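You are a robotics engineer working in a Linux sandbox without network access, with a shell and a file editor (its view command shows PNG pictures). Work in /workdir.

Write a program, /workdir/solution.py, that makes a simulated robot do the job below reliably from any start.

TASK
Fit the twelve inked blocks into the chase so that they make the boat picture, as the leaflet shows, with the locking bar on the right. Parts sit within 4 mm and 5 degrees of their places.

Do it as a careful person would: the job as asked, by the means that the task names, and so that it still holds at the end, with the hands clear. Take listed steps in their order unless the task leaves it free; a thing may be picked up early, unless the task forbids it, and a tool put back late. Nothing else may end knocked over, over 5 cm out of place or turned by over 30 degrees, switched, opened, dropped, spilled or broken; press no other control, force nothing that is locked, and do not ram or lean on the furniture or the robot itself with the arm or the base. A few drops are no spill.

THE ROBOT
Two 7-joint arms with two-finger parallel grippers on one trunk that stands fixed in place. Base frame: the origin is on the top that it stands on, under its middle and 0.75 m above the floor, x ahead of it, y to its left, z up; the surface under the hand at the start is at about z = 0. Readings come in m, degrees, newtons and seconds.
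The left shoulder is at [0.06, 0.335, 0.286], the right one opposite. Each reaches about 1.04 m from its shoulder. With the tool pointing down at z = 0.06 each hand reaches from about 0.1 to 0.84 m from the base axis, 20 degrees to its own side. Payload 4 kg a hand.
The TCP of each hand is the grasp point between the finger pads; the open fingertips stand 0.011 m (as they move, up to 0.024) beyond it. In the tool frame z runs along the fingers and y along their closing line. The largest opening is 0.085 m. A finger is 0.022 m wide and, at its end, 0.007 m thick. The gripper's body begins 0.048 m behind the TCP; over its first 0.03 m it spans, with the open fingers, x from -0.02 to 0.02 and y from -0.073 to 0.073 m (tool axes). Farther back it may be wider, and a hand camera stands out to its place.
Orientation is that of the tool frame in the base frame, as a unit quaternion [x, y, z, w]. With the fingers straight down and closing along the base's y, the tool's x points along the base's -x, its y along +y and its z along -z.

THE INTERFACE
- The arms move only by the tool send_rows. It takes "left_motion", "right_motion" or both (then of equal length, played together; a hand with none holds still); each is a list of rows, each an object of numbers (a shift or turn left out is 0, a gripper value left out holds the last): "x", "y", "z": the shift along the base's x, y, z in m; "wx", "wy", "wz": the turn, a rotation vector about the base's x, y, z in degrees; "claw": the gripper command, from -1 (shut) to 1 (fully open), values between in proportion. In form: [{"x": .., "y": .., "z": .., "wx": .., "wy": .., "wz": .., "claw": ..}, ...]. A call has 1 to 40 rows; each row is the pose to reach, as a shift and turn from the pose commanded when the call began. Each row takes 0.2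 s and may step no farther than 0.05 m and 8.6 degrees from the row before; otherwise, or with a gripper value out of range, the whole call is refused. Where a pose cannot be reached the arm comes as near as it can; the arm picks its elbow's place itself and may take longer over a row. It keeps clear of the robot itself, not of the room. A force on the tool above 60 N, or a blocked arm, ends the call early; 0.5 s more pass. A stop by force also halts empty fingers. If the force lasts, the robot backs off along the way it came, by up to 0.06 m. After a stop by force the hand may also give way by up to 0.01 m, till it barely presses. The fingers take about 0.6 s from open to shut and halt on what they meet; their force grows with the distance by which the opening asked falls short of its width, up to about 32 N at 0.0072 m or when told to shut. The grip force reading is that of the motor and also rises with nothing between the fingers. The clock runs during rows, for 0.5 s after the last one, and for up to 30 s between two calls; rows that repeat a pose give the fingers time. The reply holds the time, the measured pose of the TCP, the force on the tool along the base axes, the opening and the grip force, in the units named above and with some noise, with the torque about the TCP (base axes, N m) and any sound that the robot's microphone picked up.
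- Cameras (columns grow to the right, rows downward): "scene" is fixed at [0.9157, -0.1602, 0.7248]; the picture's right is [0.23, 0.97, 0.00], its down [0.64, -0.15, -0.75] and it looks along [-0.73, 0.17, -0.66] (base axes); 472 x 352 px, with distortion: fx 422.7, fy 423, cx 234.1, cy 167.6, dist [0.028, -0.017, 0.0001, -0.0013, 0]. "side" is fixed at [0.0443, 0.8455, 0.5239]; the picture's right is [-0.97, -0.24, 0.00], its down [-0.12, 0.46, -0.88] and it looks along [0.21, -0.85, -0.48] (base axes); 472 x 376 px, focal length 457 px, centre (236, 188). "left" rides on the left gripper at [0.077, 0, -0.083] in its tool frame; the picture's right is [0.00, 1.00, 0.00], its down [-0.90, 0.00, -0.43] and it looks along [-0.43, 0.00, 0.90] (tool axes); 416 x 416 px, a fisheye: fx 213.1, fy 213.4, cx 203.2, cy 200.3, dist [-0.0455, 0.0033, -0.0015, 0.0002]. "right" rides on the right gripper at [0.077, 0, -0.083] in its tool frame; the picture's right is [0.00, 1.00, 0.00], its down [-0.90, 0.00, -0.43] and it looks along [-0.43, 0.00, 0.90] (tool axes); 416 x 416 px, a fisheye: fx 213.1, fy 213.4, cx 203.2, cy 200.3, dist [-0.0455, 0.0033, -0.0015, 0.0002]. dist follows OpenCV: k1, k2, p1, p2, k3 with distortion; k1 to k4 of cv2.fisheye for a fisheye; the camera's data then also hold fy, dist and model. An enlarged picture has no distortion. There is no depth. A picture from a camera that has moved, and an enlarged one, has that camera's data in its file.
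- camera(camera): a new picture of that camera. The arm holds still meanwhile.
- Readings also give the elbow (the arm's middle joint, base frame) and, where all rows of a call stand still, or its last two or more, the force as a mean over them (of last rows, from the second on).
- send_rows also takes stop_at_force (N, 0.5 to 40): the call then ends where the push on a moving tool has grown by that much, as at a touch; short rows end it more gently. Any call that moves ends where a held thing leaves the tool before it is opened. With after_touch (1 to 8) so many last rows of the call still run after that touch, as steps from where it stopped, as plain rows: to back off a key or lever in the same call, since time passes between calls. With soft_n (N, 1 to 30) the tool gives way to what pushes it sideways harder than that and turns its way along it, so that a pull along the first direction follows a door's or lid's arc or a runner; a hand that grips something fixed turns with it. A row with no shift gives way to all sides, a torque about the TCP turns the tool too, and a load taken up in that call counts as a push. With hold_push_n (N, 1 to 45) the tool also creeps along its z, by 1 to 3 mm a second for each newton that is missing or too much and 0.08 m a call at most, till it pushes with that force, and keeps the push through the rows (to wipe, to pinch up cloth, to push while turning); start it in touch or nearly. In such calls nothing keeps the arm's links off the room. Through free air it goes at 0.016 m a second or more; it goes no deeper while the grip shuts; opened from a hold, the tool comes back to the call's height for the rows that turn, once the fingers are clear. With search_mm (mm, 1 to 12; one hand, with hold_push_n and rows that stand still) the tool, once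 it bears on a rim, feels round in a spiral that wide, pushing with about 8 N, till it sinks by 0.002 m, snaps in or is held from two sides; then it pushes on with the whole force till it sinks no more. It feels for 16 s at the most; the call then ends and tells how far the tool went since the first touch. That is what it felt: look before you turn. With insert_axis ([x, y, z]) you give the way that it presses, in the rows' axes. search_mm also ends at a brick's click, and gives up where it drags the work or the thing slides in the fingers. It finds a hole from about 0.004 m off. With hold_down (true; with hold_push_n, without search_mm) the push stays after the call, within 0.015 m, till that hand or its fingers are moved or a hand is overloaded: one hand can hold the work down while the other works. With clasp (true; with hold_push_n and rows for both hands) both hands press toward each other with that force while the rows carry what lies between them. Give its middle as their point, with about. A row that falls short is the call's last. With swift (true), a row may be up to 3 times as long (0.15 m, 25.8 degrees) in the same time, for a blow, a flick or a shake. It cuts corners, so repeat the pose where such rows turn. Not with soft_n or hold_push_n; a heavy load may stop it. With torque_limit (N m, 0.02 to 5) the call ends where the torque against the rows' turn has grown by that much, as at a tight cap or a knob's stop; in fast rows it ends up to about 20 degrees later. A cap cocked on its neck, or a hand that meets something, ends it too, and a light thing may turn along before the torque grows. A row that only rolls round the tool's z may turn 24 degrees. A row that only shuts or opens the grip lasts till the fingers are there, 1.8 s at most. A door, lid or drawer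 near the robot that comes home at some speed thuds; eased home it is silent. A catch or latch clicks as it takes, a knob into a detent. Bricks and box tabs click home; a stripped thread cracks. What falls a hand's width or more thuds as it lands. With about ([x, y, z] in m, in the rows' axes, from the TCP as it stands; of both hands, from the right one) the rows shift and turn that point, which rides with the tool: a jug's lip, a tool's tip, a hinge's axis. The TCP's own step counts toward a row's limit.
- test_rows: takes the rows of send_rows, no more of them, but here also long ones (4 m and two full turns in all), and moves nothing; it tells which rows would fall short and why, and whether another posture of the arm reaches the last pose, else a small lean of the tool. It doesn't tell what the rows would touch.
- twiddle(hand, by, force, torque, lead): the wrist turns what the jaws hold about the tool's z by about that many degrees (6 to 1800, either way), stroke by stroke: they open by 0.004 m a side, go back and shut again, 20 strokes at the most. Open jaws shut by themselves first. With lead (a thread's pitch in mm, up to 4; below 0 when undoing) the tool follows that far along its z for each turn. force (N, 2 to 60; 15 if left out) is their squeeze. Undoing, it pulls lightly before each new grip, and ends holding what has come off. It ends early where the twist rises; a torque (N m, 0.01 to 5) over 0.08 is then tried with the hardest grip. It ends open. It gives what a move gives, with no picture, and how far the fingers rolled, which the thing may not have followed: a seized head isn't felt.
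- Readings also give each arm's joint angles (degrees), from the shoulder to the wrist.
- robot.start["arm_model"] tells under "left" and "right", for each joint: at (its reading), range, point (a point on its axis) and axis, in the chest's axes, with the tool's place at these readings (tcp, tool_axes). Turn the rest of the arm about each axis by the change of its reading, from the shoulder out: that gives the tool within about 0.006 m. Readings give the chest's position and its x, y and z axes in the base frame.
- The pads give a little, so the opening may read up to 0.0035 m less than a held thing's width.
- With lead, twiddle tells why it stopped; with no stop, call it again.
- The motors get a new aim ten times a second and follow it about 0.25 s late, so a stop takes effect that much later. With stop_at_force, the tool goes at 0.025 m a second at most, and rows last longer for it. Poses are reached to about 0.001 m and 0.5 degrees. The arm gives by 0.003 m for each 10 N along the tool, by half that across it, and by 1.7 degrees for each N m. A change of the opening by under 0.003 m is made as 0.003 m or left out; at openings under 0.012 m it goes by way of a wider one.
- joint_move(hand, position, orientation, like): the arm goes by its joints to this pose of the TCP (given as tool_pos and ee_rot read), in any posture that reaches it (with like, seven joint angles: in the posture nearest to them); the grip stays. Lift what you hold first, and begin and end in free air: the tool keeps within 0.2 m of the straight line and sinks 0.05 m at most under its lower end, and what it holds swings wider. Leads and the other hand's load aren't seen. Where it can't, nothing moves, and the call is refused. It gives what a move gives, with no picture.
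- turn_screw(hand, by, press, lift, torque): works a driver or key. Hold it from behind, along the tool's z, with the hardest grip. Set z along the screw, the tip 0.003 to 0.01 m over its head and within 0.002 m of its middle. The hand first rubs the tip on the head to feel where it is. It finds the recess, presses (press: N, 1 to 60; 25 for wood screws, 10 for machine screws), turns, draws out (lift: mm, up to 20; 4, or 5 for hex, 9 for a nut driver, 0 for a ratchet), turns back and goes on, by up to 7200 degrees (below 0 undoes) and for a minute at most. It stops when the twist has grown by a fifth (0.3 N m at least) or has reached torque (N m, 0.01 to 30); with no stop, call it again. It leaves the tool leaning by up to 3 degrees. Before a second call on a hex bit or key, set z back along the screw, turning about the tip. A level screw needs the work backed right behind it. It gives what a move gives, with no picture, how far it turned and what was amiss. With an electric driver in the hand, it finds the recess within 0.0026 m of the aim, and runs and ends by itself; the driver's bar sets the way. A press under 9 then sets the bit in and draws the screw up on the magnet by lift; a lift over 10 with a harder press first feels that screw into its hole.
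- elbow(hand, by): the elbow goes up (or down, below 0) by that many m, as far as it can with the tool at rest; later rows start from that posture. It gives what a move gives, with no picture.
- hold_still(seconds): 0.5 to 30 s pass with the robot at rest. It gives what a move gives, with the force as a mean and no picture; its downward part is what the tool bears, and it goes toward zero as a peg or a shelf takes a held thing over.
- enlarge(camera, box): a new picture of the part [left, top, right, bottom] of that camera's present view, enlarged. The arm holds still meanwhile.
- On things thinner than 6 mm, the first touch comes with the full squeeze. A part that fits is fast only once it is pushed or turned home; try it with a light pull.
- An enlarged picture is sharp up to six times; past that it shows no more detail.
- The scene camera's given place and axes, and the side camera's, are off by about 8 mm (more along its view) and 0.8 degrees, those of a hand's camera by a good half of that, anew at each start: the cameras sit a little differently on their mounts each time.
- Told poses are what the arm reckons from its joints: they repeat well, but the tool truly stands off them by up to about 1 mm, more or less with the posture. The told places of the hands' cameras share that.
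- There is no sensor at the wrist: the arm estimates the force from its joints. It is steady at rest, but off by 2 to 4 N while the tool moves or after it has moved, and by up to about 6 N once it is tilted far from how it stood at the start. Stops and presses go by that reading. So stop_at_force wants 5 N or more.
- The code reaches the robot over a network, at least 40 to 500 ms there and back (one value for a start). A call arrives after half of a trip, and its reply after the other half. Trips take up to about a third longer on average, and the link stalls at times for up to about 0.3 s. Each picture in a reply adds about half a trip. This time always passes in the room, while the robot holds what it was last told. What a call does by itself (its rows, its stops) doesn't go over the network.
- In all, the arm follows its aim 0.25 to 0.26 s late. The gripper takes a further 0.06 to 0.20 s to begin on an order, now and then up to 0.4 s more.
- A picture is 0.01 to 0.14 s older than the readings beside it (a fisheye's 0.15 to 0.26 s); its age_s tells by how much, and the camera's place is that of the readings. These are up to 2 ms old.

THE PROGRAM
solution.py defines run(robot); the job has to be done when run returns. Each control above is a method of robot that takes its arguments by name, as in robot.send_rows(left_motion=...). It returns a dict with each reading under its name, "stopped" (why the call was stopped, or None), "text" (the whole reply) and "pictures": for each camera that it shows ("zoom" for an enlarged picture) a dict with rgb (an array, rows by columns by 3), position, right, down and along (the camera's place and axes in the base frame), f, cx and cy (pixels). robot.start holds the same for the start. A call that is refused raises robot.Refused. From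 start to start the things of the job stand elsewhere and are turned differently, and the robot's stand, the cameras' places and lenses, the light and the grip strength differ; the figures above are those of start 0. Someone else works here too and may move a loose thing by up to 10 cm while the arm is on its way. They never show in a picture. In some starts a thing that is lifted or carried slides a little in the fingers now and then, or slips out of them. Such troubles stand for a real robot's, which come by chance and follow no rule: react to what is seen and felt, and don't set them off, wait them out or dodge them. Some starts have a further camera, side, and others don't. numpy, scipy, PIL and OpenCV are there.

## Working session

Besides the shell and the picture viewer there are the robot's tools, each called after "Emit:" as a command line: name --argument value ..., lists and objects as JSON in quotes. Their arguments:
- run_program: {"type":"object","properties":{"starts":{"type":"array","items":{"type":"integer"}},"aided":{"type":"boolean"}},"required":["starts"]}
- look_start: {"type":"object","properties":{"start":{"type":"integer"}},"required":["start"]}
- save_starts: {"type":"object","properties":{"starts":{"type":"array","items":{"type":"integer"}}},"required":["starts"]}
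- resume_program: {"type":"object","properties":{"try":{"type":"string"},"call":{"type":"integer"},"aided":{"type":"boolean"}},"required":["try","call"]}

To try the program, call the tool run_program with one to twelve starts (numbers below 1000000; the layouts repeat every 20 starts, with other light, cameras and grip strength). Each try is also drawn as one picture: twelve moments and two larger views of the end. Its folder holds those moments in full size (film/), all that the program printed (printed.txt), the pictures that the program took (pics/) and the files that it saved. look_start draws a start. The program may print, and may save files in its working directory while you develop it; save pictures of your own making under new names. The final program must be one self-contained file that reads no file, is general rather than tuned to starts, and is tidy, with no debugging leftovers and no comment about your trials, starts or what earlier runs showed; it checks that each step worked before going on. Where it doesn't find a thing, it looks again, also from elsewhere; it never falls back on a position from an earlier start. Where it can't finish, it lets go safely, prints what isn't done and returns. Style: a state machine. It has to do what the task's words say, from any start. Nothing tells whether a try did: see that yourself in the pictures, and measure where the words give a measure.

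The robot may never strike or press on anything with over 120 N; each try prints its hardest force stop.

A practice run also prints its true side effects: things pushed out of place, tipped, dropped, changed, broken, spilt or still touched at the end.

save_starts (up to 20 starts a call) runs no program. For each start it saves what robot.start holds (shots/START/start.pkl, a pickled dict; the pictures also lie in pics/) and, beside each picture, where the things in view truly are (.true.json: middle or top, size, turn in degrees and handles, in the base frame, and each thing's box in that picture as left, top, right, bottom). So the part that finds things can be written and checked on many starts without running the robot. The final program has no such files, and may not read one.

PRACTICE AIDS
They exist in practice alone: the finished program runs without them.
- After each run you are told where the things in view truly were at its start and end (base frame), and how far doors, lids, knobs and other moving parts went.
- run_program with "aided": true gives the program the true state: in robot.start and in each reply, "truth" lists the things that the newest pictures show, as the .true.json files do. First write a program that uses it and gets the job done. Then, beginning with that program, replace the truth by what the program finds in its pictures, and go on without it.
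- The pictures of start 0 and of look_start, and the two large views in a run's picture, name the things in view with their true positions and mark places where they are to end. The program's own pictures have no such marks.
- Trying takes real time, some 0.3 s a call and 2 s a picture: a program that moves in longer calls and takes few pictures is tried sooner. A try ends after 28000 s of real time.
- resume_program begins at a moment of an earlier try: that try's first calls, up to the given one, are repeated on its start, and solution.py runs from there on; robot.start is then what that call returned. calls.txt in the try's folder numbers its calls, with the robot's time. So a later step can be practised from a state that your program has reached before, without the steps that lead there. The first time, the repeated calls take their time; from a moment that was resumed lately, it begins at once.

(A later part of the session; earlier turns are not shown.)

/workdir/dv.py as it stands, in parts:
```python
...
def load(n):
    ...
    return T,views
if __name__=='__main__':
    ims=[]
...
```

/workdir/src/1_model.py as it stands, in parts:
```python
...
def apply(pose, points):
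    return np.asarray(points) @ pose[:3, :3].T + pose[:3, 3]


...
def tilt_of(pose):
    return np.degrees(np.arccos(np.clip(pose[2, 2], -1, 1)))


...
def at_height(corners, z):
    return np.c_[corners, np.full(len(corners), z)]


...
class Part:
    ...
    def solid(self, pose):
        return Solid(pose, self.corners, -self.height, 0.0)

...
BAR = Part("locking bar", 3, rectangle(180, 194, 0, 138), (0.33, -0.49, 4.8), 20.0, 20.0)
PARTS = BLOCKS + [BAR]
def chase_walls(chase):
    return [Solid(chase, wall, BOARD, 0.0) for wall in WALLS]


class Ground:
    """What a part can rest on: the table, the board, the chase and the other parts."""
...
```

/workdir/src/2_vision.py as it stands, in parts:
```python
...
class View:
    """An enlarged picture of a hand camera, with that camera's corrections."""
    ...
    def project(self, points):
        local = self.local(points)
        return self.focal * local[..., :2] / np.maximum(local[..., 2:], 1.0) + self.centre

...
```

Emit:
run_program --starts '[0,1,2,3]' --aided true

```text
start 0: the program ran to its end; ended at 705 s after 395 calls; force stops 0; side effects: none; picture: runs/007_start0/film.png
truly, at the start (base frame, m): hull block middle [0.402, 0.31, 0.023], turned 170.0 degrees; sea block middle [0.318, -0.294, 0.023], turned 42.0 degrees; wake block middle [0.304, 0.413, 0.023], turned 89.0 degrees; dawn sky block middle [0.414, -0.329, 0.023], turned -166.0 degrees; headland block middle [0.153, -0.174, 0.019], turned -35.0 degrees; jib block middle [0.298, 0.225, 0.023], turned -70.0 degrees; locking bar middle [0.386, 0.081, 0.022], turned -176.0 degrees; sail block middle [0.213, 0.204, 0.023], turned -105.0 degrees; hill block middle [0.406, -0.132, 0.023], turned -80.0 degrees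; cloud block middle [0.217, 0.33, 0.023], turned -10.0 degrees; topsail block middle [0.321, -0.178, 0.023], turned 168.0 degrees; sun block middle [0.405, 0.203, 0.023], turned -49.0 degrees; gull block middle [0.187, -0.344, 0.023], turned 11.0 degrees; woodcut leaflet middle [0.58, 0.077, 0.133], turned -93.0 degrees; woodcut board middle [0.305, 0.02, 0.006], turned -90.0 degrees; printing chase middle [0.275, 0.02, 0.019], turned -90.0 degrees
truly, at the end (base frame, m): hull block middle [0.227, 0.031, 0.027], turned -90.0 degrees; sea block middle [0.227, 0.092, 0.027], turned -90.0 degrees; wake block middle [0.227, -0.03, 0.027], turned -90.0 degrees; dawn sky block middle [0.319, 0.062, 0.027], turned -90.0 degrees; headland block middle [0.272, 0.087, 0.027], turned -90.0 degrees; jib block middle [0.272, 0.053, 0.027], turned -90.0 degrees; locking bar middle [0.274, -0.069, 0.026], turned -90.0 degrees; sail block middle [0.272, 0.005, 0.027], turned -90.0 degrees; hill block middle [0.272, -0.029, 0.027], turned -90.0 degrees; cloud block middle [0.32, 0.098, 0.027], turned -90.0 degrees; topsail block middle [0.319, 0.029, 0.027], turned -90.0 degrees; sun block middle [0.32, -0.039, 0.027], turned -90.0 degrees; gull block middle [0.32, -0.001, 0.027], turned -90.0 degrees; napkin middle [0.562, 0.427, 0.018], its own corners [[0.598, 0.461, 0.001], [0.642, 0.378, 0.001], [0.567, 0.5, 0.001], [0.527, 0.52, 0.001]], 22% lying open
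he tool changed by as much as was asked; the commanded pose now lies on the row's line, as far along as t
        lag [ 0.2 -0.6 -0.  -0.  -0.2 -0.2] gap 0.0
        lag [ 0.9 -0.6  1.7  0.2 -0.   0. ] gap 0.0
        lag [-0.4 -0.2 -0.5 -0.2  0.2 -0. ] gap 0.0
  657 #87 l nudge [locking bar] -> CHECK 
  657 #88 l check [locking bar] -> LOCATE merit 0.95 tilt 0 err [-0.4 -1.8  0.  -1.4  0. ] OFF [ 0.  0.  0. -0.  0.  0.]
  661 #89 l locate [locking bar] -> CHOOSE merit 0.97 tilt 23 err [ 1.1  1.7  2.6 -3.5 23.3]
  661 #89 l plan [locking bar] -> NUDGE 
        lag [ 0.1 -0.1 -0.6 -0.2  0.  -0.3] gap 0.0
      STOP stopped in row 16 (left hand): the force on the tool changed by as much as was asked; the commanded pose now lies on the row's line, as far along as t
        lag [ 0.5 -0.7 -0.1 -0.2  0.  -0.3] gap 0.0
        lag [ 1.2 -0.9  1.8 -0.3 -0.3 -0.2] gap 0.0
        lag [-0.2 -0.4 -0.5 -0.2 -0.1 -0.2] gap 0.0
  676 #89 l nudge [locking bar] -> CHECK 
  676 #90 l check [locking bar] -> LOCATE merit 0.97 tilt 0 err [-0.4 -0.8  0.  -1.4  0. ] OFF [ 0.  0.  0. -0.  0.  0.]
  680 #91 l locate [locking bar] -> CHOOSE merit 0.99 tilt 7 err [ 0.4 -2.1  0.7 -0.5  6.9]
  680 #91 l plan [locking bar] -> NUDGE 
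        lag [ 0.1 -0.4 -0.2 -0.2  0.1 -0.2] gap 0.0
      STOP stopped in row 15 (left hand): the force on the tool changed by as much as was asked; the commanded pose now lies on the row's line, as far along as t
        lag [-0.1 -1.   0.  -0.1  0.2 -0.1] gap 0.0
        lag [ 1.3 -0.2  2.4 -0.2 -0.1  0.1] gap 0.0
        lag [-0.2  0.3  0.7 -0.2  0.1  0.1] gap 0.0
  694 #91 l nudge [locking bar] -> CHECK 
  694 #92 l check [locking bar] -> CHOOSE merit 0.87 tilt 0 err [ 0.6 -0.4  0.  -1.4  0. ] OFF [-0.4  1.   0.  -0.  -0.   0. ]
  698 #96 l review [None] -> FINISH 
     sea 0.93 [-1.2 -1.1  0.3 -0.  -0.   0.4]
     hull 0.95 [-1.5 -0.6  0.6 -0.  -0.   0.1]
     wake 0.82 [-2.2 -0.9  0.2 -0.  -0.  -0.1]
     headland 0.94 [-1.  -0.9  0.7 -0.  -0.   0.3]
     jib 0.88 [-1.6 -1.2  0.3 -0.  -0.  -0. ]
     sail 0.98 [-2.1 -1.2  0.4 -0.  -0.  -0. ]
     hill 0.61 [-2.6 -0.9  0.6 -0.  -0.  -0.9]
     cloud 0.75 [-0.3 -0.4  0.2 -0.  -0.   0.1]
     dawn sky 0.96 [-1.  -1.   0.5 -0.  -0.   0.4]
     topsail 0.65 [-1.2 -1.1  0.4 -0.  -0.   0.7]
     gull 0.83 [-1.7 -0.5  0.2 -0.  -0.   0.5]
     sun 0.79 [-2.1  0.   0.2 -0.  -0.   0.5]
     locking bar 0.79 [-1.2 -0.4 -0.  -0.  -0.  -0.1]
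All parts are in the chase.
  705 #96 l finish [None] -> DONE 
real 916

start 1: the program ran to its end; ended at 353 s after 168 calls; force stops 1, the hardest at 60 N; side effects: none; picture: runs/007_start1/film.png
truly, at the start (base frame, m): hull block middle [0.359, 0.355, 0.023], turned 55.0 degrees; sea block middle [0.303, -0.348, 0.023], turned 82.0 degrees; wake block middle [0.322, 0.476, 0.02], turned -163.0 degrees; dawn sky block middle [0.383, -0.364, 0.023], turned -172.0 degrees; headland block middle [0.208, -0.179, 0.023], turned 66.0 degrees; jib block middle [0.298, 0.225, 0.023], turned -70.0 degrees; locking bar middle [0.405, 0.02, 0.022], turned 0.0 degrees; sail block middle [0.214, 0.204, 0.023], turned -105.0 degrees; hill block middle [0.403, -0.149, 0.023], turned 164.0 degrees; cloud block middle [0.217, 0.33, 0.023], turned -10.0 degrees; topsail block middle [0.299, -0.17, 0.023], turned -170.0 degrees; sun block middle [0.376, 0.229, 0.023], turned -88.0 degrees; gull block middle [0.195, -0.318, 0.023], turned 101.0 degrees; woodcut leaflet middle [0.575, 0.0, 0.133], turned -92.0 degrees; napkin middle [0.562, 0.427, 0.018], its own corners [[0.598, 0.461, 0.001], [0.642, 0.378, 0.001], [0.567, 0.5, 0.001], [0.527, 0.52, 0.001]], 22% lying open; woodcut board middle [0.305, 0.02, 0.006], turned -90.0 degrees
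truly, at the end (base frame, m): hull block middle [0.311, 0.348, 0.023], turned -102.0 degrees; sea block middle [0.227, 0.091, 0.027], turned -90.0 degrees; wake block middle [0.323, 0.477, 0.02], turned -164.0 degrees; dawn sky block middle [0.383, -0.364, 0.023], turned -172.0 degrees; headland block middle [0.208, -0.179, 0.023], turned 66.0 degrees; jib block middle [0.298, 0.225, 0.023], turned -70.0 degrees; locking bar middle [0.405, 0.02, 0.022], turned 0.0 degrees; sail block middle [0.214, 0.204, 0.023], turned -105.0 degrees; hill block middle [0.403, -0.149, 0.023], turned 164.0 degrees; cloud block middle [0.217, 0.33, 0.023], turned -10.0 degrees; topsail block middle [0.299, -0.17, 0.023], turned -170.0 degrees; sun block middle [0.376, 0.229, 0.023], turned -88.0 degrees; gull block middle [0.195, -0.318, 0.023], turned 101.0 degrees; napkin middle [0.562, 0.427, 0.018], its own corners [[0.598, 0.461, 0.001], [0.642, 0.378, 0.001], [0.567, 0.5, 0.001], [0.527, 0.52, 0.001]], 22% lying open
   lag [ 1.1  0.2  0.   0.2 -0.   0. ] gap 43.6
        lag [ 0.5  0.8 -0.1  0.2 -0.   0. ] gap 52.4
  268 #28 l set_down [hull] -> CHOOSE 
  268 #28 l plan [hull] -> APPROACH seating True grasp [323.3 347.1  51.7   0.2  -0.   84. ] tw -100 goal tw -36 roll 0 w 43.5
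  270 #29 l approach [hull] -> GRASP merit 0.98 tilt 0 err [ 3.6  0.2  0.5 -5.9  0. ]
        lag [ 0.2  0.  -0.1  0.2 -0.   0.3] gap 57.6
        lag [ 0.5 -0.1  0.1  0.1  0.1  0.3] gap 57.6
        lag [0.6 0.3 0.1 0.3 0.2 0.3] gap 43.6
  278 #29 l grasp [hull] -> CARRY 
hull: not seen clearly in the fingers
  282 #30 l carry [hull] -> SET_DOWN depth 4.9 vs plan [ 0.2  0.  -0.1  0.   0.   0. ] err [ 97.6 310.2 -47.5  -5.9   0. ] chase [274.2  20.2 -96. ]
        lag [ 0.3  0.4  0.2  0.4 -0.1  0.2] gap 43.6
      STOP stopped in row 10 (left hand): the force on the tool changed by as much as was asked; the commanded pose now lies on the row's line, as far along as t
        lag [ 1.2 -0.   0.1  0.4 -0.1  0.2] gap 43.6
        lag [ 0.6  0.1 -0.2  0.4 -0.1  0.2] gap 52.4
  293 #30 l set_down [hull] -> CHOOSE 
  293 #30 l plan [hull] -> APPROACH seating True grasp [323.3 346.7  51.5   0.4  -0.1  84.2] tw -99 goal tw -36 roll 0 w 43.5
  295 #31 l approach [hull] -> GRASP merit 0.97 tilt 0 err [ 3.7  0.5  0.6 -6.3  0. ]
        lag [ 0.2 -0.4 -0.1  0.3 -0.   0.3] gap 57.6
        lag [ 0.3 -0.2 -0.6  0.3 -0.   0.3] gap 57.6
        lag [ 0.5  0.2  0.   0.3 -0.   0.2] gap 43.6
  303 #31 l grasp [hull] -> CARRY 
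hull: not seen clearly in the fingers
  307 #32 l carry [hull] -> SET_DOWN depth 4.8 vs plan [ 0.4  0.  -0.2  0.   0.   0. ] err [ 97.7 311.5 -47.4  -5.3   0. ] chase [274.2  20.2 -96. ]
        lag [ 0.3  0.7  0.   0.2 -0.   0. ] gap 43.6
        lag [ 0.6  0.   1.5  0.2 -0.  -0. ] gap 43.6
        lag [ 0.9  0.4 -0.5  0.2 -0.   0. ] gap 52.4
  318 #32 l set_down [hull] -> CHOOSE 
  318 #32 l plan [hull] -> APPROACH seating True grasp [323.  346.9  51.7   0.2  -0.   84. ] tw -100 goal tw -36 roll 0 w 43.5
  320 #33 l approach [hull] -> GRASP merit 0.96 tilt 0 err [ 3.8  0.8  0.7 -6.5  0. ]
        lag [ 0.5  0.3 -0.5  0.1  0.1  0.1] gap 57.6
        lag [ 0.2  0.3 -0.1  0.1  0.1  0.1] gap 57.6
hull: the fingers did not shut on it
  330 #33 l recover [hull] -> LOCATE 
  345 #36 l locate [hull] -> CHOOSE merit 0.98 tilt 0 err [ 3.5  9.2  0.2 -6.4  0. ]
Not done: hull, wake, headland, jib, sail, hill, cloud, dawn sky, topsail, gull, sun, locking bar
  352 #36 l finish [hull] -> DONE 
real 434

start 2: the program ran to its end; ended at 226 s after 112 calls; force stops 0; side effects: none; picture: runs/007_start2/film.png
truly, at the start (base frame, m): hull block middle [0.34, 0.299, 0.023], turned -82.0 degrees; sea block middle [0.304, -0.349, 0.023], turned 103.0 degrees; wake block middle [0.249, 0.325, 0.023], turned 80.0 degrees; dawn sky block middle [0.363, -0.428, 0.023], turned -147.0 degrees; headland block middle [0.112, -0.207, 0.021], turned 17.0 degrees; jib block middle [0.27, 0.183, 0.023], turned -162.0 degrees; locking bar middle [0.349, -0.064, 0.022], turned 180.0 degrees; sail block middle [0.164, 0.154, 0.023], turned -105.0 degrees; hill block middle [0.35, -0.227, 0.023], turned -108.0 degrees; cloud block middle [0.167, 0.28, 0.023],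 turned -10.0 degrees; topsail block middle [0.249, -0.22, 0.023], turned -170.0 degrees; sun block middle [0.37, 0.085, 0.023], turned 176.0 degrees; gull block middle [0.159, -0.432, 0.023], turned 132.0 degrees; woodcut leaflet middle [0.525, 0.065, 0.133], turned -87.0 degrees; napkin middle [0.512, 0.377, 0.018], its own corners [[0.548, 0.411, 0.001], [0.592, 0.328, 0.001], [0.517, 0.45, 0.001], [0.477, 0.47, 0.001]], 22% lying open; woodcut board middle [0.255, -0.03, 0.006], turned -90.0 degrees
truly, at the end (base frame, m): hull block middle [0.34, 0.299, 0.023], turned -82.0 degrees; sea block middle [0.177, 0.041, 0.027], turned -90.0 degrees; wake block middle [0.249, 0.325, 0.023], turned 80.0 degrees; dawn sky block middle [0.363, -0.428, 0.023], turned -147.0 degrees; headland block middle [0.111, -0.207, 0.021], turned 17.0 degrees; jib block middle [0.27, 0.183, 0.023], turned -162.0 degrees; locking bar middle [0.349, -0.064, 0.022], turned 180.0 degrees; sail block middle [0.164, 0.154, 0.023], turned -105.0 degrees; hill block middle [0.35, -0.227, 0.023], turned -108.0 degrees; cloud block middle [0.167, 0.28, 0.023], turned -10.0 degrees; topsail block middle [0.249, -0.22, 0.023], turned -170.0 degrees; sun block middle [0.37, 0.085, 0.023], turned 176.0 degrees; gull block middle [0.159, -0.432, 0.023], turned 132.0 degrees; napkin middle [0.512, 0.377, 0.018], its own corners [[0.548, 0.411, 0.001], [0.592, 0.328, 0.001], [0.517, 0.45, 0.001], [0.477, 0.47, 0.001]], 22% lying open
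e shoulder); short by 0.007 m and 9.0 degrees
      TEST left hand would fall short: row 7, 8, 9, 10, 11, 12, 13, 14, 15, 16, 17, 18, 19 (row 7: joint 3, 4 at its end (1 is at the shoulder); short by 0.004 m
      TEST left hand would fall short: row 2, 3, 4, 5, 6, 7, 8, 9, 10, 11, 12 (row 2: joint 4 at its end (1 is at the shoulder); short by 0.01 m and 15.0 degrees
      TEST left hand would fall short: row 6, 7, 8, 9, 10, 11, 12, 13, 14, 15, 16, 17, 18, 19 (row 6: joint 3, 4 at its end (1 is at the shoulder); short by 0.00
  184 #20 r plan [hull] -> APPROACH seating False grasp [328.6 299.1  44.9   3.   -9.5 -72.3] tw 41 goal tw 105 roll -10 w 43.5
  189 #21 r approach [hull] -> CHOOSE merit 0.91 tilt 0 err [ 0.8 -0.2  0.2 -0.1  0. ]
  195 #21 l plan [hull] -> APPROACH seating True grasp [340.6 299.7  51.2  -0.   -0.   97.9] tw -76 goal tw -8 roll 0 w 43.5
  199 #22 l approach [hull] -> CHOOSE merit 0.97 tilt 0 err [-7.7  0.2  0.1  9.7  0. ]
      TEST left hand would fall short: row 3, 7, 8, 9, 10, 11, 12, 13 (row 3: joint 1, 4 at its end (1 is at the shoulder); short by 0.038 m and 0.0 degrees; ano
      TEST left hand would fall short: row 8, 11, 12, 13, 14, 15, 16, 17, 18 (row 8: joint 1, 4 at its end (1 is at the shoulder); short by 0.038 m and 0.0 degre
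      TEST left hand would fall short: row 2, 3, 4, 5, 6, 7, 8, 9, 10, 11, 12 (row 2: joint 4 at its end (1 is at the shoulder); short by 0.007 m and 9.0 degrees
      TEST left hand would fall short: row 7, 8, 9, 10, 11, 12, 13, 14, 15, 16, 17, 18, 19 (row 7: joint 3, 4 at its end (1 is at the shoulder); short by 0.004 m
      TEST left hand would fall short: row 2, 3, 4, 5, 6, 7, 8, 9, 10, 11, 12 (row 2: joint 4 at its end (1 is at the shoulder); short by 0.01 m and 14.0 degrees
      TEST left hand would fall short: row 6, 7, 8, 9, 10, 11, 12, 13, 14, 15, 16, 17, 18, 19 (row 6: joint 3, 4 at its end (1 is at the shoulder); short by 0.00
  206 #22 r plan [hull] -> APPROACH seating False grasp [328.4 298.9  44.9   3.   -9.5 -72.3] tw 41 goal tw 105 roll -10 w 43.5
  211 #23 r approach [hull] -> CHOOSE merit 0.92 tilt 0 err [ 0.7 -0.2  0.1 -0.1  0. ]
  217 #23 l plan [hull] -> APPROACH seating True grasp [340.6 299.7  51.2  -0.   -0.   97.9] tw -76 goal tw -8 roll 0 w 43.5
  221 #24 l approach [hull] -> CHOOSE merit 0.97 tilt 0 err [-7.5  0.   0.1  9.7  0. ]
Not done: hull, wake, headland, jib, sail, hill, cloud, dawn sky, topsail, gull, sun, locking bar
  226 #24 l finish [hull] -> DONE 
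real 239

start 3: the program ran to its end; ended at 566 s after 356 calls; force stops 0; side effects: none; picture: runs/007_start3/film.png
truly, at the start (base frame, m): hull block middle [0.39, 0.449, 0.023], turned -82.0 degrees; sea block middle [0.305, -0.253, 0.023], turned 48.0 degrees; wake block middle [0.307, 0.513, 0.023], turned 47.0 degrees; dawn sky block middle [0.388, -0.25, 0.023], turned -85.0 degrees; headland block middle [0.119, -0.076, 0.011], turned -161.0 degrees; jib block middle [0.298, 0.325, 0.023], turned -70.0 degrees; locking bar middle [0.426, 0.063, 0.022], turned 8.0 degrees; sail block middle [0.214, 0.304, 0.023], turned -105.0 degrees; hill block middle [0.388, -0.069, 0.023], turned -75.0 degrees; cloud block middle [0.217, 0.43, 0.023], turned -10.0 degrees; topsail block middle [0.299, -0.07, 0.023], turned -170.0 degrees; sun block middle [0.407, 0.271, 0.023], turned 20.0 degrees; gull block middle [0.207, -0.227, 0.023], turned 8.0 degrees; napkin middle [0.562, 0.527, 0.018], its own corners [[0.598, 0.561, 0.001], [0.642, 0.478, 0.001], [0.567, 0.6, 0.001], [0.527, 0.62, 0.001]], 22% lying open; printing chase middle [0.275, 0.12, 0.019], turned -90.0 degrees; woodcut board middle [0.305, 0.12, 0.006], turned -90.0 degrees
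truly, at the end (base frame, m): hull block middle [0.227, 0.131, 0.027], turned -90.0 degrees; sea block middle [0.227, 0.192, 0.027], turned -90.0 degrees; wake block middle [0.227, 0.07, 0.027], turned -90.0 degrees; dawn sky block middle [0.319, 0.162, 0.027], turned -90.0 degrees; headland block middle [0.273, 0.187, 0.027], turned -90.0 degrees; jib block middle [0.273, 0.153, 0.027], turned -90.0 degrees; locking bar middle [0.275, 0.032, 0.026], turned 91.0 degrees; sail block middle [0.273, 0.105, 0.027], turned -90.0 degrees; hill block middle [0.274, 0.071, 0.027], turned -89.0 degrees; cloud block middle [0.32, 0.198, 0.027], turned -90.0 degrees; topsail block middle [0.319, 0.129, 0.027], turned -90.0 degrees; sun block middle [0.321, 0.061, 0.027], turned -90.0 degrees; gull block middle [0.32, 0.099, 0.027], turned -90.0 degrees; napkin middle [0.562, 0.527, 0.018], its own corners [[0.598, 0.561, 0.001], [0.642, 0.478, 0.001], [0.567, 0.6, 0.001], [0.527, 0.62, 0.001]], 22% lying open
p 33.8
        lag [ 0.4 -0.1 -0.3 -0.2  0.1  0. ] gap 13.7
  496 #70 l grasp [locking bar] -> SET_DOWN 
        lag [ 0.9  0.4  0.4 -0.3 -0.   0.3] gap 13.7
        lag [ 0.6 -0.1  1.  -0.2 -0.2  0.2] gap 13.7
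        lag [ 0.3  0.3 -0.6 -0.2 -0.1  0.2] gap 22.3
  504 #70 l set_down [locking bar] -> CHOOSE 
  504 #70 l plan [locking bar] -> APPROACH seating True grasp [288.3 -88.7  51.6  -0.2  -0.1 180.2] tw 62 goal tw 54 roll 0 w 13.5
  505 #71 l approach [locking bar] -> GRASP merit 0.99 tilt 0 err [-0.5  0.7  0.2  0.3  0. ]
        lag [ 0.7 -0.  -0.3 -0.2 -0.1  0. ] gap 27.4
        lag [ 0.4 -0.  -0.3 -0.2 -0.1 -0.1] gap 27.4
        lag [ 0.9  0.2 -0.2 -0.2 -0.1 -0.1] gap 13.7
  511 #71 l grasp [locking bar] -> CARRY 
  514 #73 l carry [locking bar] -> SEAT depth 4.4 vs plan [ 0.4 -0.9 -0.9  1.3  0.1 -0.1] err [-1.4 -0.  -1.2  0.2  0.4] chase [273.1 120.3 -89.9]
        lag [ 0.6  0.2 -0.6 -0.3 -0.   0. ] gap 13.7
        lag [ 1.  -0.1 -0.8 -0.3 -0.   0. ] gap 13.7
        lag [ 0.3  0.3 -0.  -0.3 -0.   0.1] gap 13.7
        lag [ 1.   0.4 -0.3 -0.4  0.1  0.1] gap 13.7
        lag [ 0.4 -0.   0.  -0.4  0.2  0.1] gap 13.7
        lag [ 1.2  0.1 -0.1 -0.1 -0.1  0.1] gap 13.7
        lag [ 0.3  0.3 -0.4 -0.1 -0.1  0.1] gap 22.3
  526 #73 l seat [locking bar] -> CHECK 
locking bar: not yet in its place
  526 #74 l check [locking bar] -> CHOOSE merit 0.84 tilt 25 err [-1.   4.5  9.7  0.  24.8] OFF [-2.   0.9  8.6 -1.  24.8  0.1]
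  526 #74 l plan [locking bar] -> NUDGE 
        lag [ 0.5 -0.1 -0.5 -0.   0.5  0.3] gap 0.0
        lag [ 0.7  0.3 -0.6  0.2  0.5  0.4] gap 0.0
locking bar: its top was not felt
  538 #74 l recover [locking bar] -> LOCATE 
  541 #75 l locate [locking bar] -> CHOOSE merit 0.93 tilt 9 err [-1.1  0.6  5.7 -0.2  8.8]
  541 #75 l plan [locking bar] -> NUDGE 
        lag [ 0.1  0.2 -0.9  0.1  0.2  0.3] gap 0.0
      STOP stopped in row 16 (left hand): the force on the tool changed by as much as was asked; the commanded pose now lies on the row's line, as far along as t
        lag [ 0.7 -0.3  0.1  0.1  0.2  0.3] gap 0.0
        lag [1.6 0.3 1.9 0.2 0.  0.3] gap 0.0
        lag [0.4 0.  0.1 0.1 0.2 0.2] gap 0.0
  555 #75 l nudge [locking bar] -> CHECK 
  555 #76 l check [locking bar] -> LOCATE merit 0.93 tilt 0 err [-1.7 -1.7  0.2 -0.9  0. ] OFF [ 0.  0. -0. -0.  0.  0.]
  560 #77 l locate [locking bar] -> CHOOSE merit 0.96 tilt 20 err [-0.1  3.6  1.3 -1.5 20.3]
Not done: locking bar
  566 #77 l finish [locking bar] -> DONE 
real 738
```

```bash
cd /workdir && grep -v "  lag" runs/007_start0/printed.txt | cut -c1-190 | grep -v "grasp \[" | head -75
```

```text
    9 #1 r find_chase [None] -> CALIBRATE 
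      STOP stopped in row 6 (right hand): the force on the tool changed by as much as was asked; the commanded pose now lies on the row's line, as far along as t
   27 #4 r calibrate [None] -> SURVEY mount [-0.5 -1.5 -2.6  0.3 -0.4 -0.3] chase [275.3  19.5  26.2  -0.   -0.  -90.2]
   43 #6 l survey [None] -> CALIBRATE sea:0.79 headland:0.93 sail:0.70 hill:0.87 dawn sky:0.63 topsail:0.99 gull:0.93 locking bar:0.68
      STOP stopped in row 7 (left hand): the force on the tool changed by as much as was asked; the commanded pose now lies on the row's line, as far along as th
   61 #9 l calibrate [None] -> SURVEY mount [ 1.7 -1.5 -7.7 -0.4 -0.7  0.9] chase [274.9  18.7  26.   -0.   -0.  -91.3]
   71 #11 l survey [None] -> CHOOSE sea:0.79 headland:0.93 sail:0.95 hill:0.87 dawn sky:0.63 topsail:0.99 gull:0.93 locking bar:0.98 hull:0.86 wake:0.97 jib:0.85 cloud:0.95 sun:0.79
   82 #12 r approach [sea] -> GRASP merit 0.91 tilt 0 err [ 0.7 -0.3  0.4  0.1  0. ]
   96 #14 r carry [sea] -> SEAT depth 5.7 vs plan [ 0.7 -0.1  0.5 -0.1  1.1 -0.3] err [-0.7 -0.7  1.2 -0.6  0.9] chase [274.8  19.2 -90.4]
  107 #14 r seat [sea] -> CHECK 
  107 #15 r check [sea] -> CHOOSE merit 0.85 tilt 0 err [-0.1 -0.4  0.3 -0.4  0. ] OFF [-0.  -1.4  0.1 -0.  -0.   0. ]
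  115 #16 l approach [hull] -> GRASP merit 0.85 tilt 0 err [-1.1  0.2  0.3 -1.1  0. ]
  126 #18 l carry [hull] -> SEAT depth 6.3 vs plan [ 0.3 -0.9  1.  -0.4  0.4 -1.2] err [-1.6 -1.2  1.3 -1.7  0.7] chase [273.7  17.2 -91.3]
  136 #18 l seat [hull] -> CHECK 
  136 #19 l check [hull] -> CHOOSE merit 0.88 tilt 0 err [-0.8 -1.9  0.4 -1.3  0. ] OFF [ 0.1 -0.8  0.4  0.  -0.  -0. ]
  142 #20 l approach [wake] -> GRASP merit 0.91 tilt 0 err [-1.7 -1.9  0.1 -0.7  0. ]
  155 #22 l carry [wake] -> SEAT depth 5.3 vs plan [ 3.   0.4  0.3  0.1 -0.1 -1.1] err [ 0.2  0.3  0.1 -1.4  0.1] chase [274.9  18.6 -91.3]
  166 #22 l seat [wake] -> CHECK 
  166 #23 l check [wake] -> CHOOSE merit 0.97 tilt 0 err [ 0.4 -0.4  0.2 -1.4  0. ] OFF [ 1.   0.7  0.2  0.   0.  -0.1]
  171 #24 l approach [headland] -> GRASP merit 0.98 tilt 14 err [-0.1  0.7  0.8 -1.9  0.9]
  188 #24 l set_down [headland] -> CHOOSE 
  196 #25 r approach [headland] -> GRASP merit 0.90 tilt 0 err [-0.2 -0.5  0.1  0.2  0. ]
  206 #27 r carry [headland] -> SEAT depth 6.0 vs plan [ 0.3 -0.2  0.8  0.   1.4 -0.2] err [ 0.3 -0.5  0.7 -0.4  0.4] chase [274.2  19.4 -90.4]
  218 #27 r seat [headland] -> CHECK 
  218 #28 r check [headland] -> CHOOSE merit 0.86 tilt 0 err [-0.2 -0.1  0.6 -0.3  0. ] OFF [ 0.6 -0.9  0.4 -0.  -0.   0.1]
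jib: not where it was
  226 #29 l approach [jib] -> LOCATE merit 0.85 tilt 0 err [-54.  -54.3   0.    0.6   0. ]
  299 #45 r locate [jib] -> CHOOSE merit 0.85 tilt 0 err [ 1.5 -0.   0.1 -1.6  0. ]
  306 #46 l approach [jib] -> GRASP merit 0.91 tilt 0 err [-0.   0.3  0.1 -1.6  0. ]
  316 #48 l carry [jib] -> SEAT depth 5.5 vs plan [ 0.2  0.5  0.3 -0.1  0.9 -1.6] err [ 0.6  0.3  0.4 -0.9 -0.4] chase [275.1  19.  -91.3]
  328 #48 l seat [jib] -> CHECK 
  328 #49 l check [jib] -> CHOOSE merit 0.91 tilt 0 err [ 0.2 -0.4  0.1 -1.3  0. ] OFF [-0.6 -1.7  0.1  0.   0.   0.1]
  338 #50 r approach [sail] -> GRASP merit 0.82 tilt 0 err [-0.1 -1.   0.4 -0.2  0. ]
  348 #52 r carry [sail] -> SEAT depth 5.8 vs plan [-0.7 -0.3  0.4 -0.5  0.9 -0.3] err [ 0.2 -0.7  1.1 -0.6  0.7] chase [274.6  19.5 -90.4]
  360 #52 r seat [sail] -> CHECK 
  360 #53 r check [sail] -> CHOOSE merit 0.87 tilt 0 err [-0.1 -1.1  0.5 -0.2  0. ] OFF [ 0.7 -0.5  0.3 -0.  -0.  -0.8]
  364 #54 r approach [hill] -> GRASP merit 0.89 tilt 0 err [ 0.1 -0.8  0.4 -0.3  0. ]
  373 #56 r carry [hill] -> SEAT depth 5.9 vs plan [ 1.  -0.   0.3 -0.6  1.2 -0. ] err [-0.5 -0.9  0.7 -0.4  1.1] chase [274.7  20.  -90.3]
  386 #56 r seat [hill] -> CHECK 
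  386 #57 r check [hill] -> CHOOSE merit 0.81 tilt 0 err [-0.6 -0.8  0.4  0.   0. ] OFF [ 0.7 -0.   0.2 -0.  -0.  -0.7]
      TEST right hand would fall short: row 6, 7, 8 (row 6: the arm would meet the robot's body; short by 0.014 m and 3.0 degrees; another posture of the arm rea
  395 #58 l approach [cloud] -> GRASP merit 0.93 tilt 0 err [-1.4 -0.6  0.  -1.5  0. ]
  412 #58 l set_down [cloud] -> CHOOSE 
  414 #59 l approach [cloud] -> GRASP merit 0.98 tilt 0 err [ 0.8 -0.4  0.1 -0.8  0. ]
      STOP stopped in row 8 (left hand): the held thing left the tool; the commanded pose is now the measured one
cloud: the left arm was stopped: stopped in row 8 (left hand): the held thing left the tool; the commanded pose is now the measured one
  427 #59 l recover [cloud] -> LOCATE 
  430 #60 l locate [cloud] -> CHOOSE merit 0.95 tilt 0 err [ 0.6 -0.3  0.1 -1.3  0. ]
  436 #61 l approach [cloud] -> GRASP merit 0.97 tilt 0 err [-0.1  0.3  0.1 -1.3  0. ]
  444 #63 l carry [cloud] -> SEAT depth 6.5 vs plan [-4.5  0.6 -1.1  0.4 -9.4 -3. ] err [ 0.8  2.4 -0.9 -2.7  9.8] chase [273.3  20.1 -91.5]
  456 #63 l seat [cloud] -> CHECK 
  456 #64 l check [cloud] -> CHOOSE merit 0.96 tilt 0 err [ 0.7 -0.2  0.1 -1.1  0. ] OFF [ 0.1 -0.5  0.   0.   0.  -0.6]
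  464 #65 r approach [dawn sky] -> GRASP merit 0.94 tilt 0 err [-0.5  0.3  0.4  0.3  0. ]
  481 #65 r set_down [dawn sky] -> CHOOSE 
  483 #66 r approach [dawn sky] -> GRASP merit 0.89 tilt 0 err [-0.3 -1.   0.4 -0.3  0. ]
  495 #68 r carry [dawn sky] -> SEAT depth 4.7 vs plan [ 0.7 -0.2 -0.8  0.9 -0.5  0.2] err [ 0.1 -1.5 -0.4  0.   1.1] chase [273.7  19.8 -90.3]
  507 #68 r seat [dawn sky] -> CHECK 
  507 #69 r check [dawn sky] -> CHOOSE merit 0.91 tilt 0 err [ 0.3 -1.4  0.5  0.3  0. ] OFF [ 0.5 -0.6  0.2 -0.  -0.  -0.4]
  513 #70 r approach [topsail] -> GRASP merit 0.92 tilt 0 err [-0.9  0.6  0.2 -0.5  0. ]
  524 #72 r carry [topsail] -> SEAT depth 4.9 vs plan [ 0.2 -0.2 -0.8  0.9  0.5 -0.1] err [-0.  -1.5 -0.1 -0.2  0.9] chase [274.2  19.3 -90.4]
  537 #72 r seat [topsail] -> CHECK 
  537 #73 r check [topsail] -> CHOOSE merit 0.70 tilt 0 err [-0.6 -0.6  0.3 -0.5  0. ] OFF [ 0.6 -1.8  0.  -0.  -0.  -0.1]
  550 #74 l approach [gull] -> GRASP merit 0.94 tilt 0 err [-1.5  0.2 -0.1 -1.7  0. ]
  562 #76 l carry [gull] -> SEAT depth 4.9 vs plan [ 1.4  0.3 -0.7  1.5  0.  -0.6] err [ 1.2  0.2 -0.4 -2.1  1.5] chase [275.5  20.5 -91.3]
  573 #76 l seat [gull] -> CHECK 
  573 #77 l check [gull] -> CHOOSE merit 0.96 tilt 0 err [ 1.2 -0.5  0.2 -1.7  0. ] OFF [ 3.4 -0.6  0.2 -0.   0.   1.6]
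  576 #78 l approach [sun] -> GRASP merit 0.94 tilt 0 err [-0.2  0.2  0.1 -1.7  0. ]
  586 #80 l carry [sun] -> SEAT depth 5.5 vs plan [ 0.2  0.2  0.3 -0.5 -0.1 -1.8] err [ 0.  -0.1  0.4 -1.1  0.7] chase [276.5  21.  -91.4]
  599 #80 l seat [sun] -> CHECK 
  599 #81 l check [sun] -> CHOOSE merit 0.97 tilt 0 err [ 0.5 -0.7  0.1 -1.5  0. ] OFF [ 0.5 -1.5  0.1 -0.  -0.  -0.1]
  602 #82 l approach [locking bar] -> CHOOSE merit 0.98 tilt 0 err [ 0.3 -0.2  0.1 -1.3  0. ]
  604 #83 l approach [locking bar] -> GRASP merit 0.96 tilt 0 err [ 0.  -0.1  0.1 -1.3  0. ]
  614 #85 l carry [locking bar] -> SEAT depth 3.5 vs plan [ 0.1 -1.5 -1.7  1.1 -0.  -1.4] err [-0.5 -0.3 -0.5 -1.2  1.4] chase [275.8  20.2 -91.4]
  627 #85 l seat [locking bar] -> CHECK 
locking bar: not yet in its place
```

```bash
cd /workdir && grep -v "  lag" runs/007_start2/printed.txt | cut -c1-230 | head -22; echo; grep -v "  lag" runs/007_start1/printed.txt | cut -c1-200 | grep -B3 -A3 "60 N\|over 60\|force on the tool went\|STOP.*above" | head -20; grep -h "calibrate" runs/007*/printed.txt
```

```text
   13 #1 r find_chase [None] -> CALIBRATE 
      STOP stopped in row 7 (right hand): the force on the tool changed by as much as was asked; the commanded pose now lies on the row's line, as far along as t
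   34 #4 r calibrate [None] -> SURVEY mount [-1.9 -1.7  2.5  0.2 -0.1  0. ] chase [225.2 -29.8  25.8  -0.   -0.  -90. ]
   53 #6 l survey [None] -> CALIBRATE sea:0.88 headland:0.97 jib:0.67 sail:0.72 hill:0.94 cloud:0.66 topsail:0.95 locking bar:0.98 dawn sky:0.92 gull:0.86
      STOP stopped in row 7 (left hand): the force on the tool changed by as much as was asked; the commanded pose now lies on the row's line, as far along as th
   75 #9 l calibrate [None] -> SURVEY mount [-3.   1.1 -3.1  0.2  4.  -8.7] chase [224.7 -28.1  25.7   0.    0.  -80.2]
   85 #11 l survey [None] -> CHOOSE sea:0.88 headland:0.97 jib:0.88 sail:0.97 hill:0.94 cloud:0.87 topsail:0.95 locking bar:0.98 dawn sky:0.92 gull:0.86 hull:0.98 wake:1.00 sun:0.97
   89 #11 r plan [sea] -> APPROACH seating True grasp [ 305.2 -352.7   50.9    0.     0.  -257.6] tw -72 goal tw 18 roll 0 w 43.5
   95 #12 r approach [sea] -> GRASP merit 0.95 tilt 0 err [ 0.1  0.4 -0.1 -0.4  0. ]
  102 #12 r grasp [sea] -> CARRY 
  110 #14 r carry [sea] -> SEAT depth 5.2 vs plan [-0.4 -0.2  0.1 -0.1  0.2  0. ] err [ 0.2 -0.4 -0.6  0.2  0.3] chase [224.9 -30.  -90.2]
  123 #14 r seat [sea] -> CHECK 
  123 #15 r check [sea] -> CHOOSE merit 0.93 tilt 0 err [ 0.4  0.4  0.1 -0.1  0. ] OFF [-0.2 -0.7  0.2  0.  -0.   0.1]
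  128 #15 l plan [hull] -> APPROACH seating True grasp [340.  303.4  50.9   0.    0.  107.7] tw -67 goal tw -8 roll 0 w 43.5
  132 #16 l approach [hull] -> CHOOSE merit 0.98 tilt 0 err [-6.8 -1.4  0.1  9.7  0. ]
      TEST left hand would fall short: row 3, 7, 8, 9, 10, 11, 12, 13 (row 3: joint 1, 4 at its end (1 is at the shoulder); short by 0.036 m and 0.0 degrees; ano
      TEST left hand would fall short: row 8, 11, 12, 13, 14, 15, 16, 17, 18 (row 8: joint 1, 4 at its end (1 is at the shoulder); short by 0.035 m and 0.0 degre
      TEST left hand would fall short: row 2, 3, 4, 5, 6, 7, 8, 9, 10, 11, 12 (row 2: joint 4 at its end (1 is at the shoulder); short by 0.007 m and 8.0 degrees
      TEST left hand would fall short: row 6, 7, 8, 9, 10, 11, 12, 13, 14, 15, 16, 17, 18 (row 6: joint 3, 4 at its end (1 is at the shoulder); short by 0.001 m 
      TEST left hand would fall short: row 2, 3, 4, 5, 6, 7, 8, 9, 10, 11, 12 (row 2: joint 4 at its end (1 is at the shoulder); short by 0.009 m and 15.0 degree
      TEST left hand would fall short: row 6, 7, 8, 9, 10, 11, 12, 13, 14, 15, 16, 17, 18 (row 6: joint 3, 4 at its end (1 is at the shoulder); short by 0.002 m 
  140 #16 r plan [hull] -> APPROACH seating False grasp [329.2 297.3  44.8   3.   -9.5 -72.3] tw 41 goal tw 105 roll -10 w 43.5

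  217 #23 l set_down [hull] -> CHOOSE 
  217 #23 l plan [hull] -> APPROACH seating True grasp [322.7 346.5  51.2   0.3  -0.   84. ] tw -100 goal tw -36 roll 0 w 43.5
  219 #24 l approach [hull] -> GRASP merit 0.97 tilt 0 err [ 4.1  0.2  0.6 -6.3  0. ]
      STOP stopped in row 2 (left hand): the force on the tool passed its limit at 60 N (the readings are from after the stop); the commanded pose is now the mea
hull: the fingers did not shut on it
  227 #24 l recover [hull] -> LOCATE 
  239 #26 l locate [hull] -> CHOOSE merit 0.89 tilt 0 err [-0.3  1.7  0.5 -5.8  0. ]
   27 #4 r calibrate [None] -> SURVEY mount [-0.5 -1.5 -2.6  0.3 -0.4 -0.3] chase [275.3  19.5  26.2  -0.   -0.  -90.2]
   61 #9 l calibrate [None] -> SURVEY mount [ 1.7 -1.5 -7.7 -0.4 -0.7  0.9] chase [274.9  18.7  26.   -0.   -0.  -91.3]
   29 #4 r calibrate [None] -> SURVEY mount [ 1.6 -1.6 -2.  -0.6  0.   0.1] chase [274.9  20.1  26.    0.    0.  -89.9]
   65 #9 l calibrate [None] -> SURVEY mount [ 4.6  2.7  7.9 -0.1 -2.6  5.7] chase [274.2  20.2  26.1  -0.   -0.  -96. ]
   34 #4 r calibrate [None] -> SURVEY mount [-1.9 -1.7  2.5  0.2 -0.1  0. ] chase [225.2 -29.8  25.8  -0.   -0.  -90. ]
   75 #9 l calibrate [None] -> SURVEY mount [-3.   1.1 -3.1  0.2  4.  -8.7] chase [224.7 -28.1  25.7   0.    0.  -80.2]
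   29 #4 r calibrate [None] -> SURVEY mount [ 0.1  3.3 -1.7 -0.3  0.6  0.1] chase [274.9 119.8  25.8  -0.   -0.  -90.1]
   60 #9 l calibrate [None] -> SURVEY mount [ 2.9 -2.7  1.4  0.6  0.  -0.1] chase [274.  120.5  26.2   0.    0.  -89.9]
```

```bash
cd /workdir && cat > lv.py <<'E'
import sys,time,pickle,glob; from core import *
np.set_printoptions(suppress=True,linewidth=200,precision=2)
P={p.name:p for p in PARTS}
def tname(p): return p.name if p is BAR else p.name+' block'
_c={}
def log(run):
    if run not in _c: _c[run]=pickle.load(open(glob.glob(f'runs/{run}')[0]+'/log.pkl','rb'))
    return _c[run]
def view(e):
    t=e['told']
    v=View(dict(rgb=e['rgb'],f=e['f'],cx=e['c'][0],cy=e['c'][1],position=t[:3,3]/1e3,right=t[:3,0],down=t[:3,1],along=t[:3,2]),e['tool'],e['gap'],e['mount'],e['cast'])
    return v
def ground(e): return Ground(e['chase'],{P[k]:v for k,v in e['poses'].items()})
def solids(e,but=None): return chase_walls(e['chase'])+[P[k].solid(e['poses'][k]) for k in e['seated'] if P[k] is not but]
def draw(v,p,pose,col,img,S=1):
    for z in (0,-p.band,-p.height):
        q=v.project(apply(pose,at_height(p.corners,z)))
        cv2.polylines(img,[np.int32((q+.5)*S*16-8)],True,col if z==0 else tuple(c//2 for c in col),1,cv2.LINE_AA,4)
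def big(v,S=1,g=1): return np.uint8(255*(cv2.resize(np.uint8(v.rgb),None,fx=S,fy=S,interpolation=cv2.INTER_CUBIC)/255.)**g).copy()
def label(img,t): cv2.putText(img,str(t),(3,14),cv2.FONT_HERSHEY_SIMPLEX,.45,(255,255,0),1,cv2.LINE_AA); return img
def montage(ims,cols,name='v/m.png'):
    h=max(i.shape[0] for i in ims); w=max(i.shape[1] for i in ims)
    M=np.zeros((h*((len(ims)+cols-1)//cols),w*cols,3),np.uint8)
    for k,i in enumerate(ims): M[k//cols*h:k//cols*h+i.shape[0],k%cols*w:k%cols*w+i.shape[1]]=i
    cv2.imwrite(name,M[...,::-1])
def terr(e,p,pose):
    t=e['truth'].get(tname(p))
    if t is None: return np.zeros(5)
    mid=apply(pose,np.r_[(p.corners.min(0)+p.corners.max(0))/2,-p.height/2])
    dy=(np.degrees(np.arctan2(pose[1,0],pose[0,0]))-t['yaw']+180)%360-180
    if p is BAR: dy=(dy+90)%180-90
    return np.r_[mid-np.array(t['centre'])*1e3,dy,tilt_of(pose)-t['tilt']]
if __name__=='__main__':
    ims=[]
    for a in sys.argv[1:]:
        run,ns=a.split(':')
        for n in ns.split(','):
            e=log(run)[int(n)-1]; ims.append(label(big(view(e)),f"{run} #{n} {e['state']} {e['part']}"))
    montage(ims,3 if len(ims)!=4 else 2)
E
python lv.py 007_start0:62,84,86,87,30,95 007_start3:74,76 007_start1:24; grep -n "2[12][0-9]\." runs/007_start1/calls.txt | tail -12 | cut -c1-200
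```

```text
97:97 210.0 s send_rows
98:98 212.9 s send_rows
99:99 214.8 s send_rows
100:100 216.6 s send_rows
101:101 216.9 s test_rows
102:102 218.7 s send_rows
103:103 219.0 s enlarge
104:104 220.9 s send_rows
105:105 222.3 s send_rows
106:106 223.6 s send_rows
107:107 225.2 s send_rows
108:108 226.8 s send_rows
```

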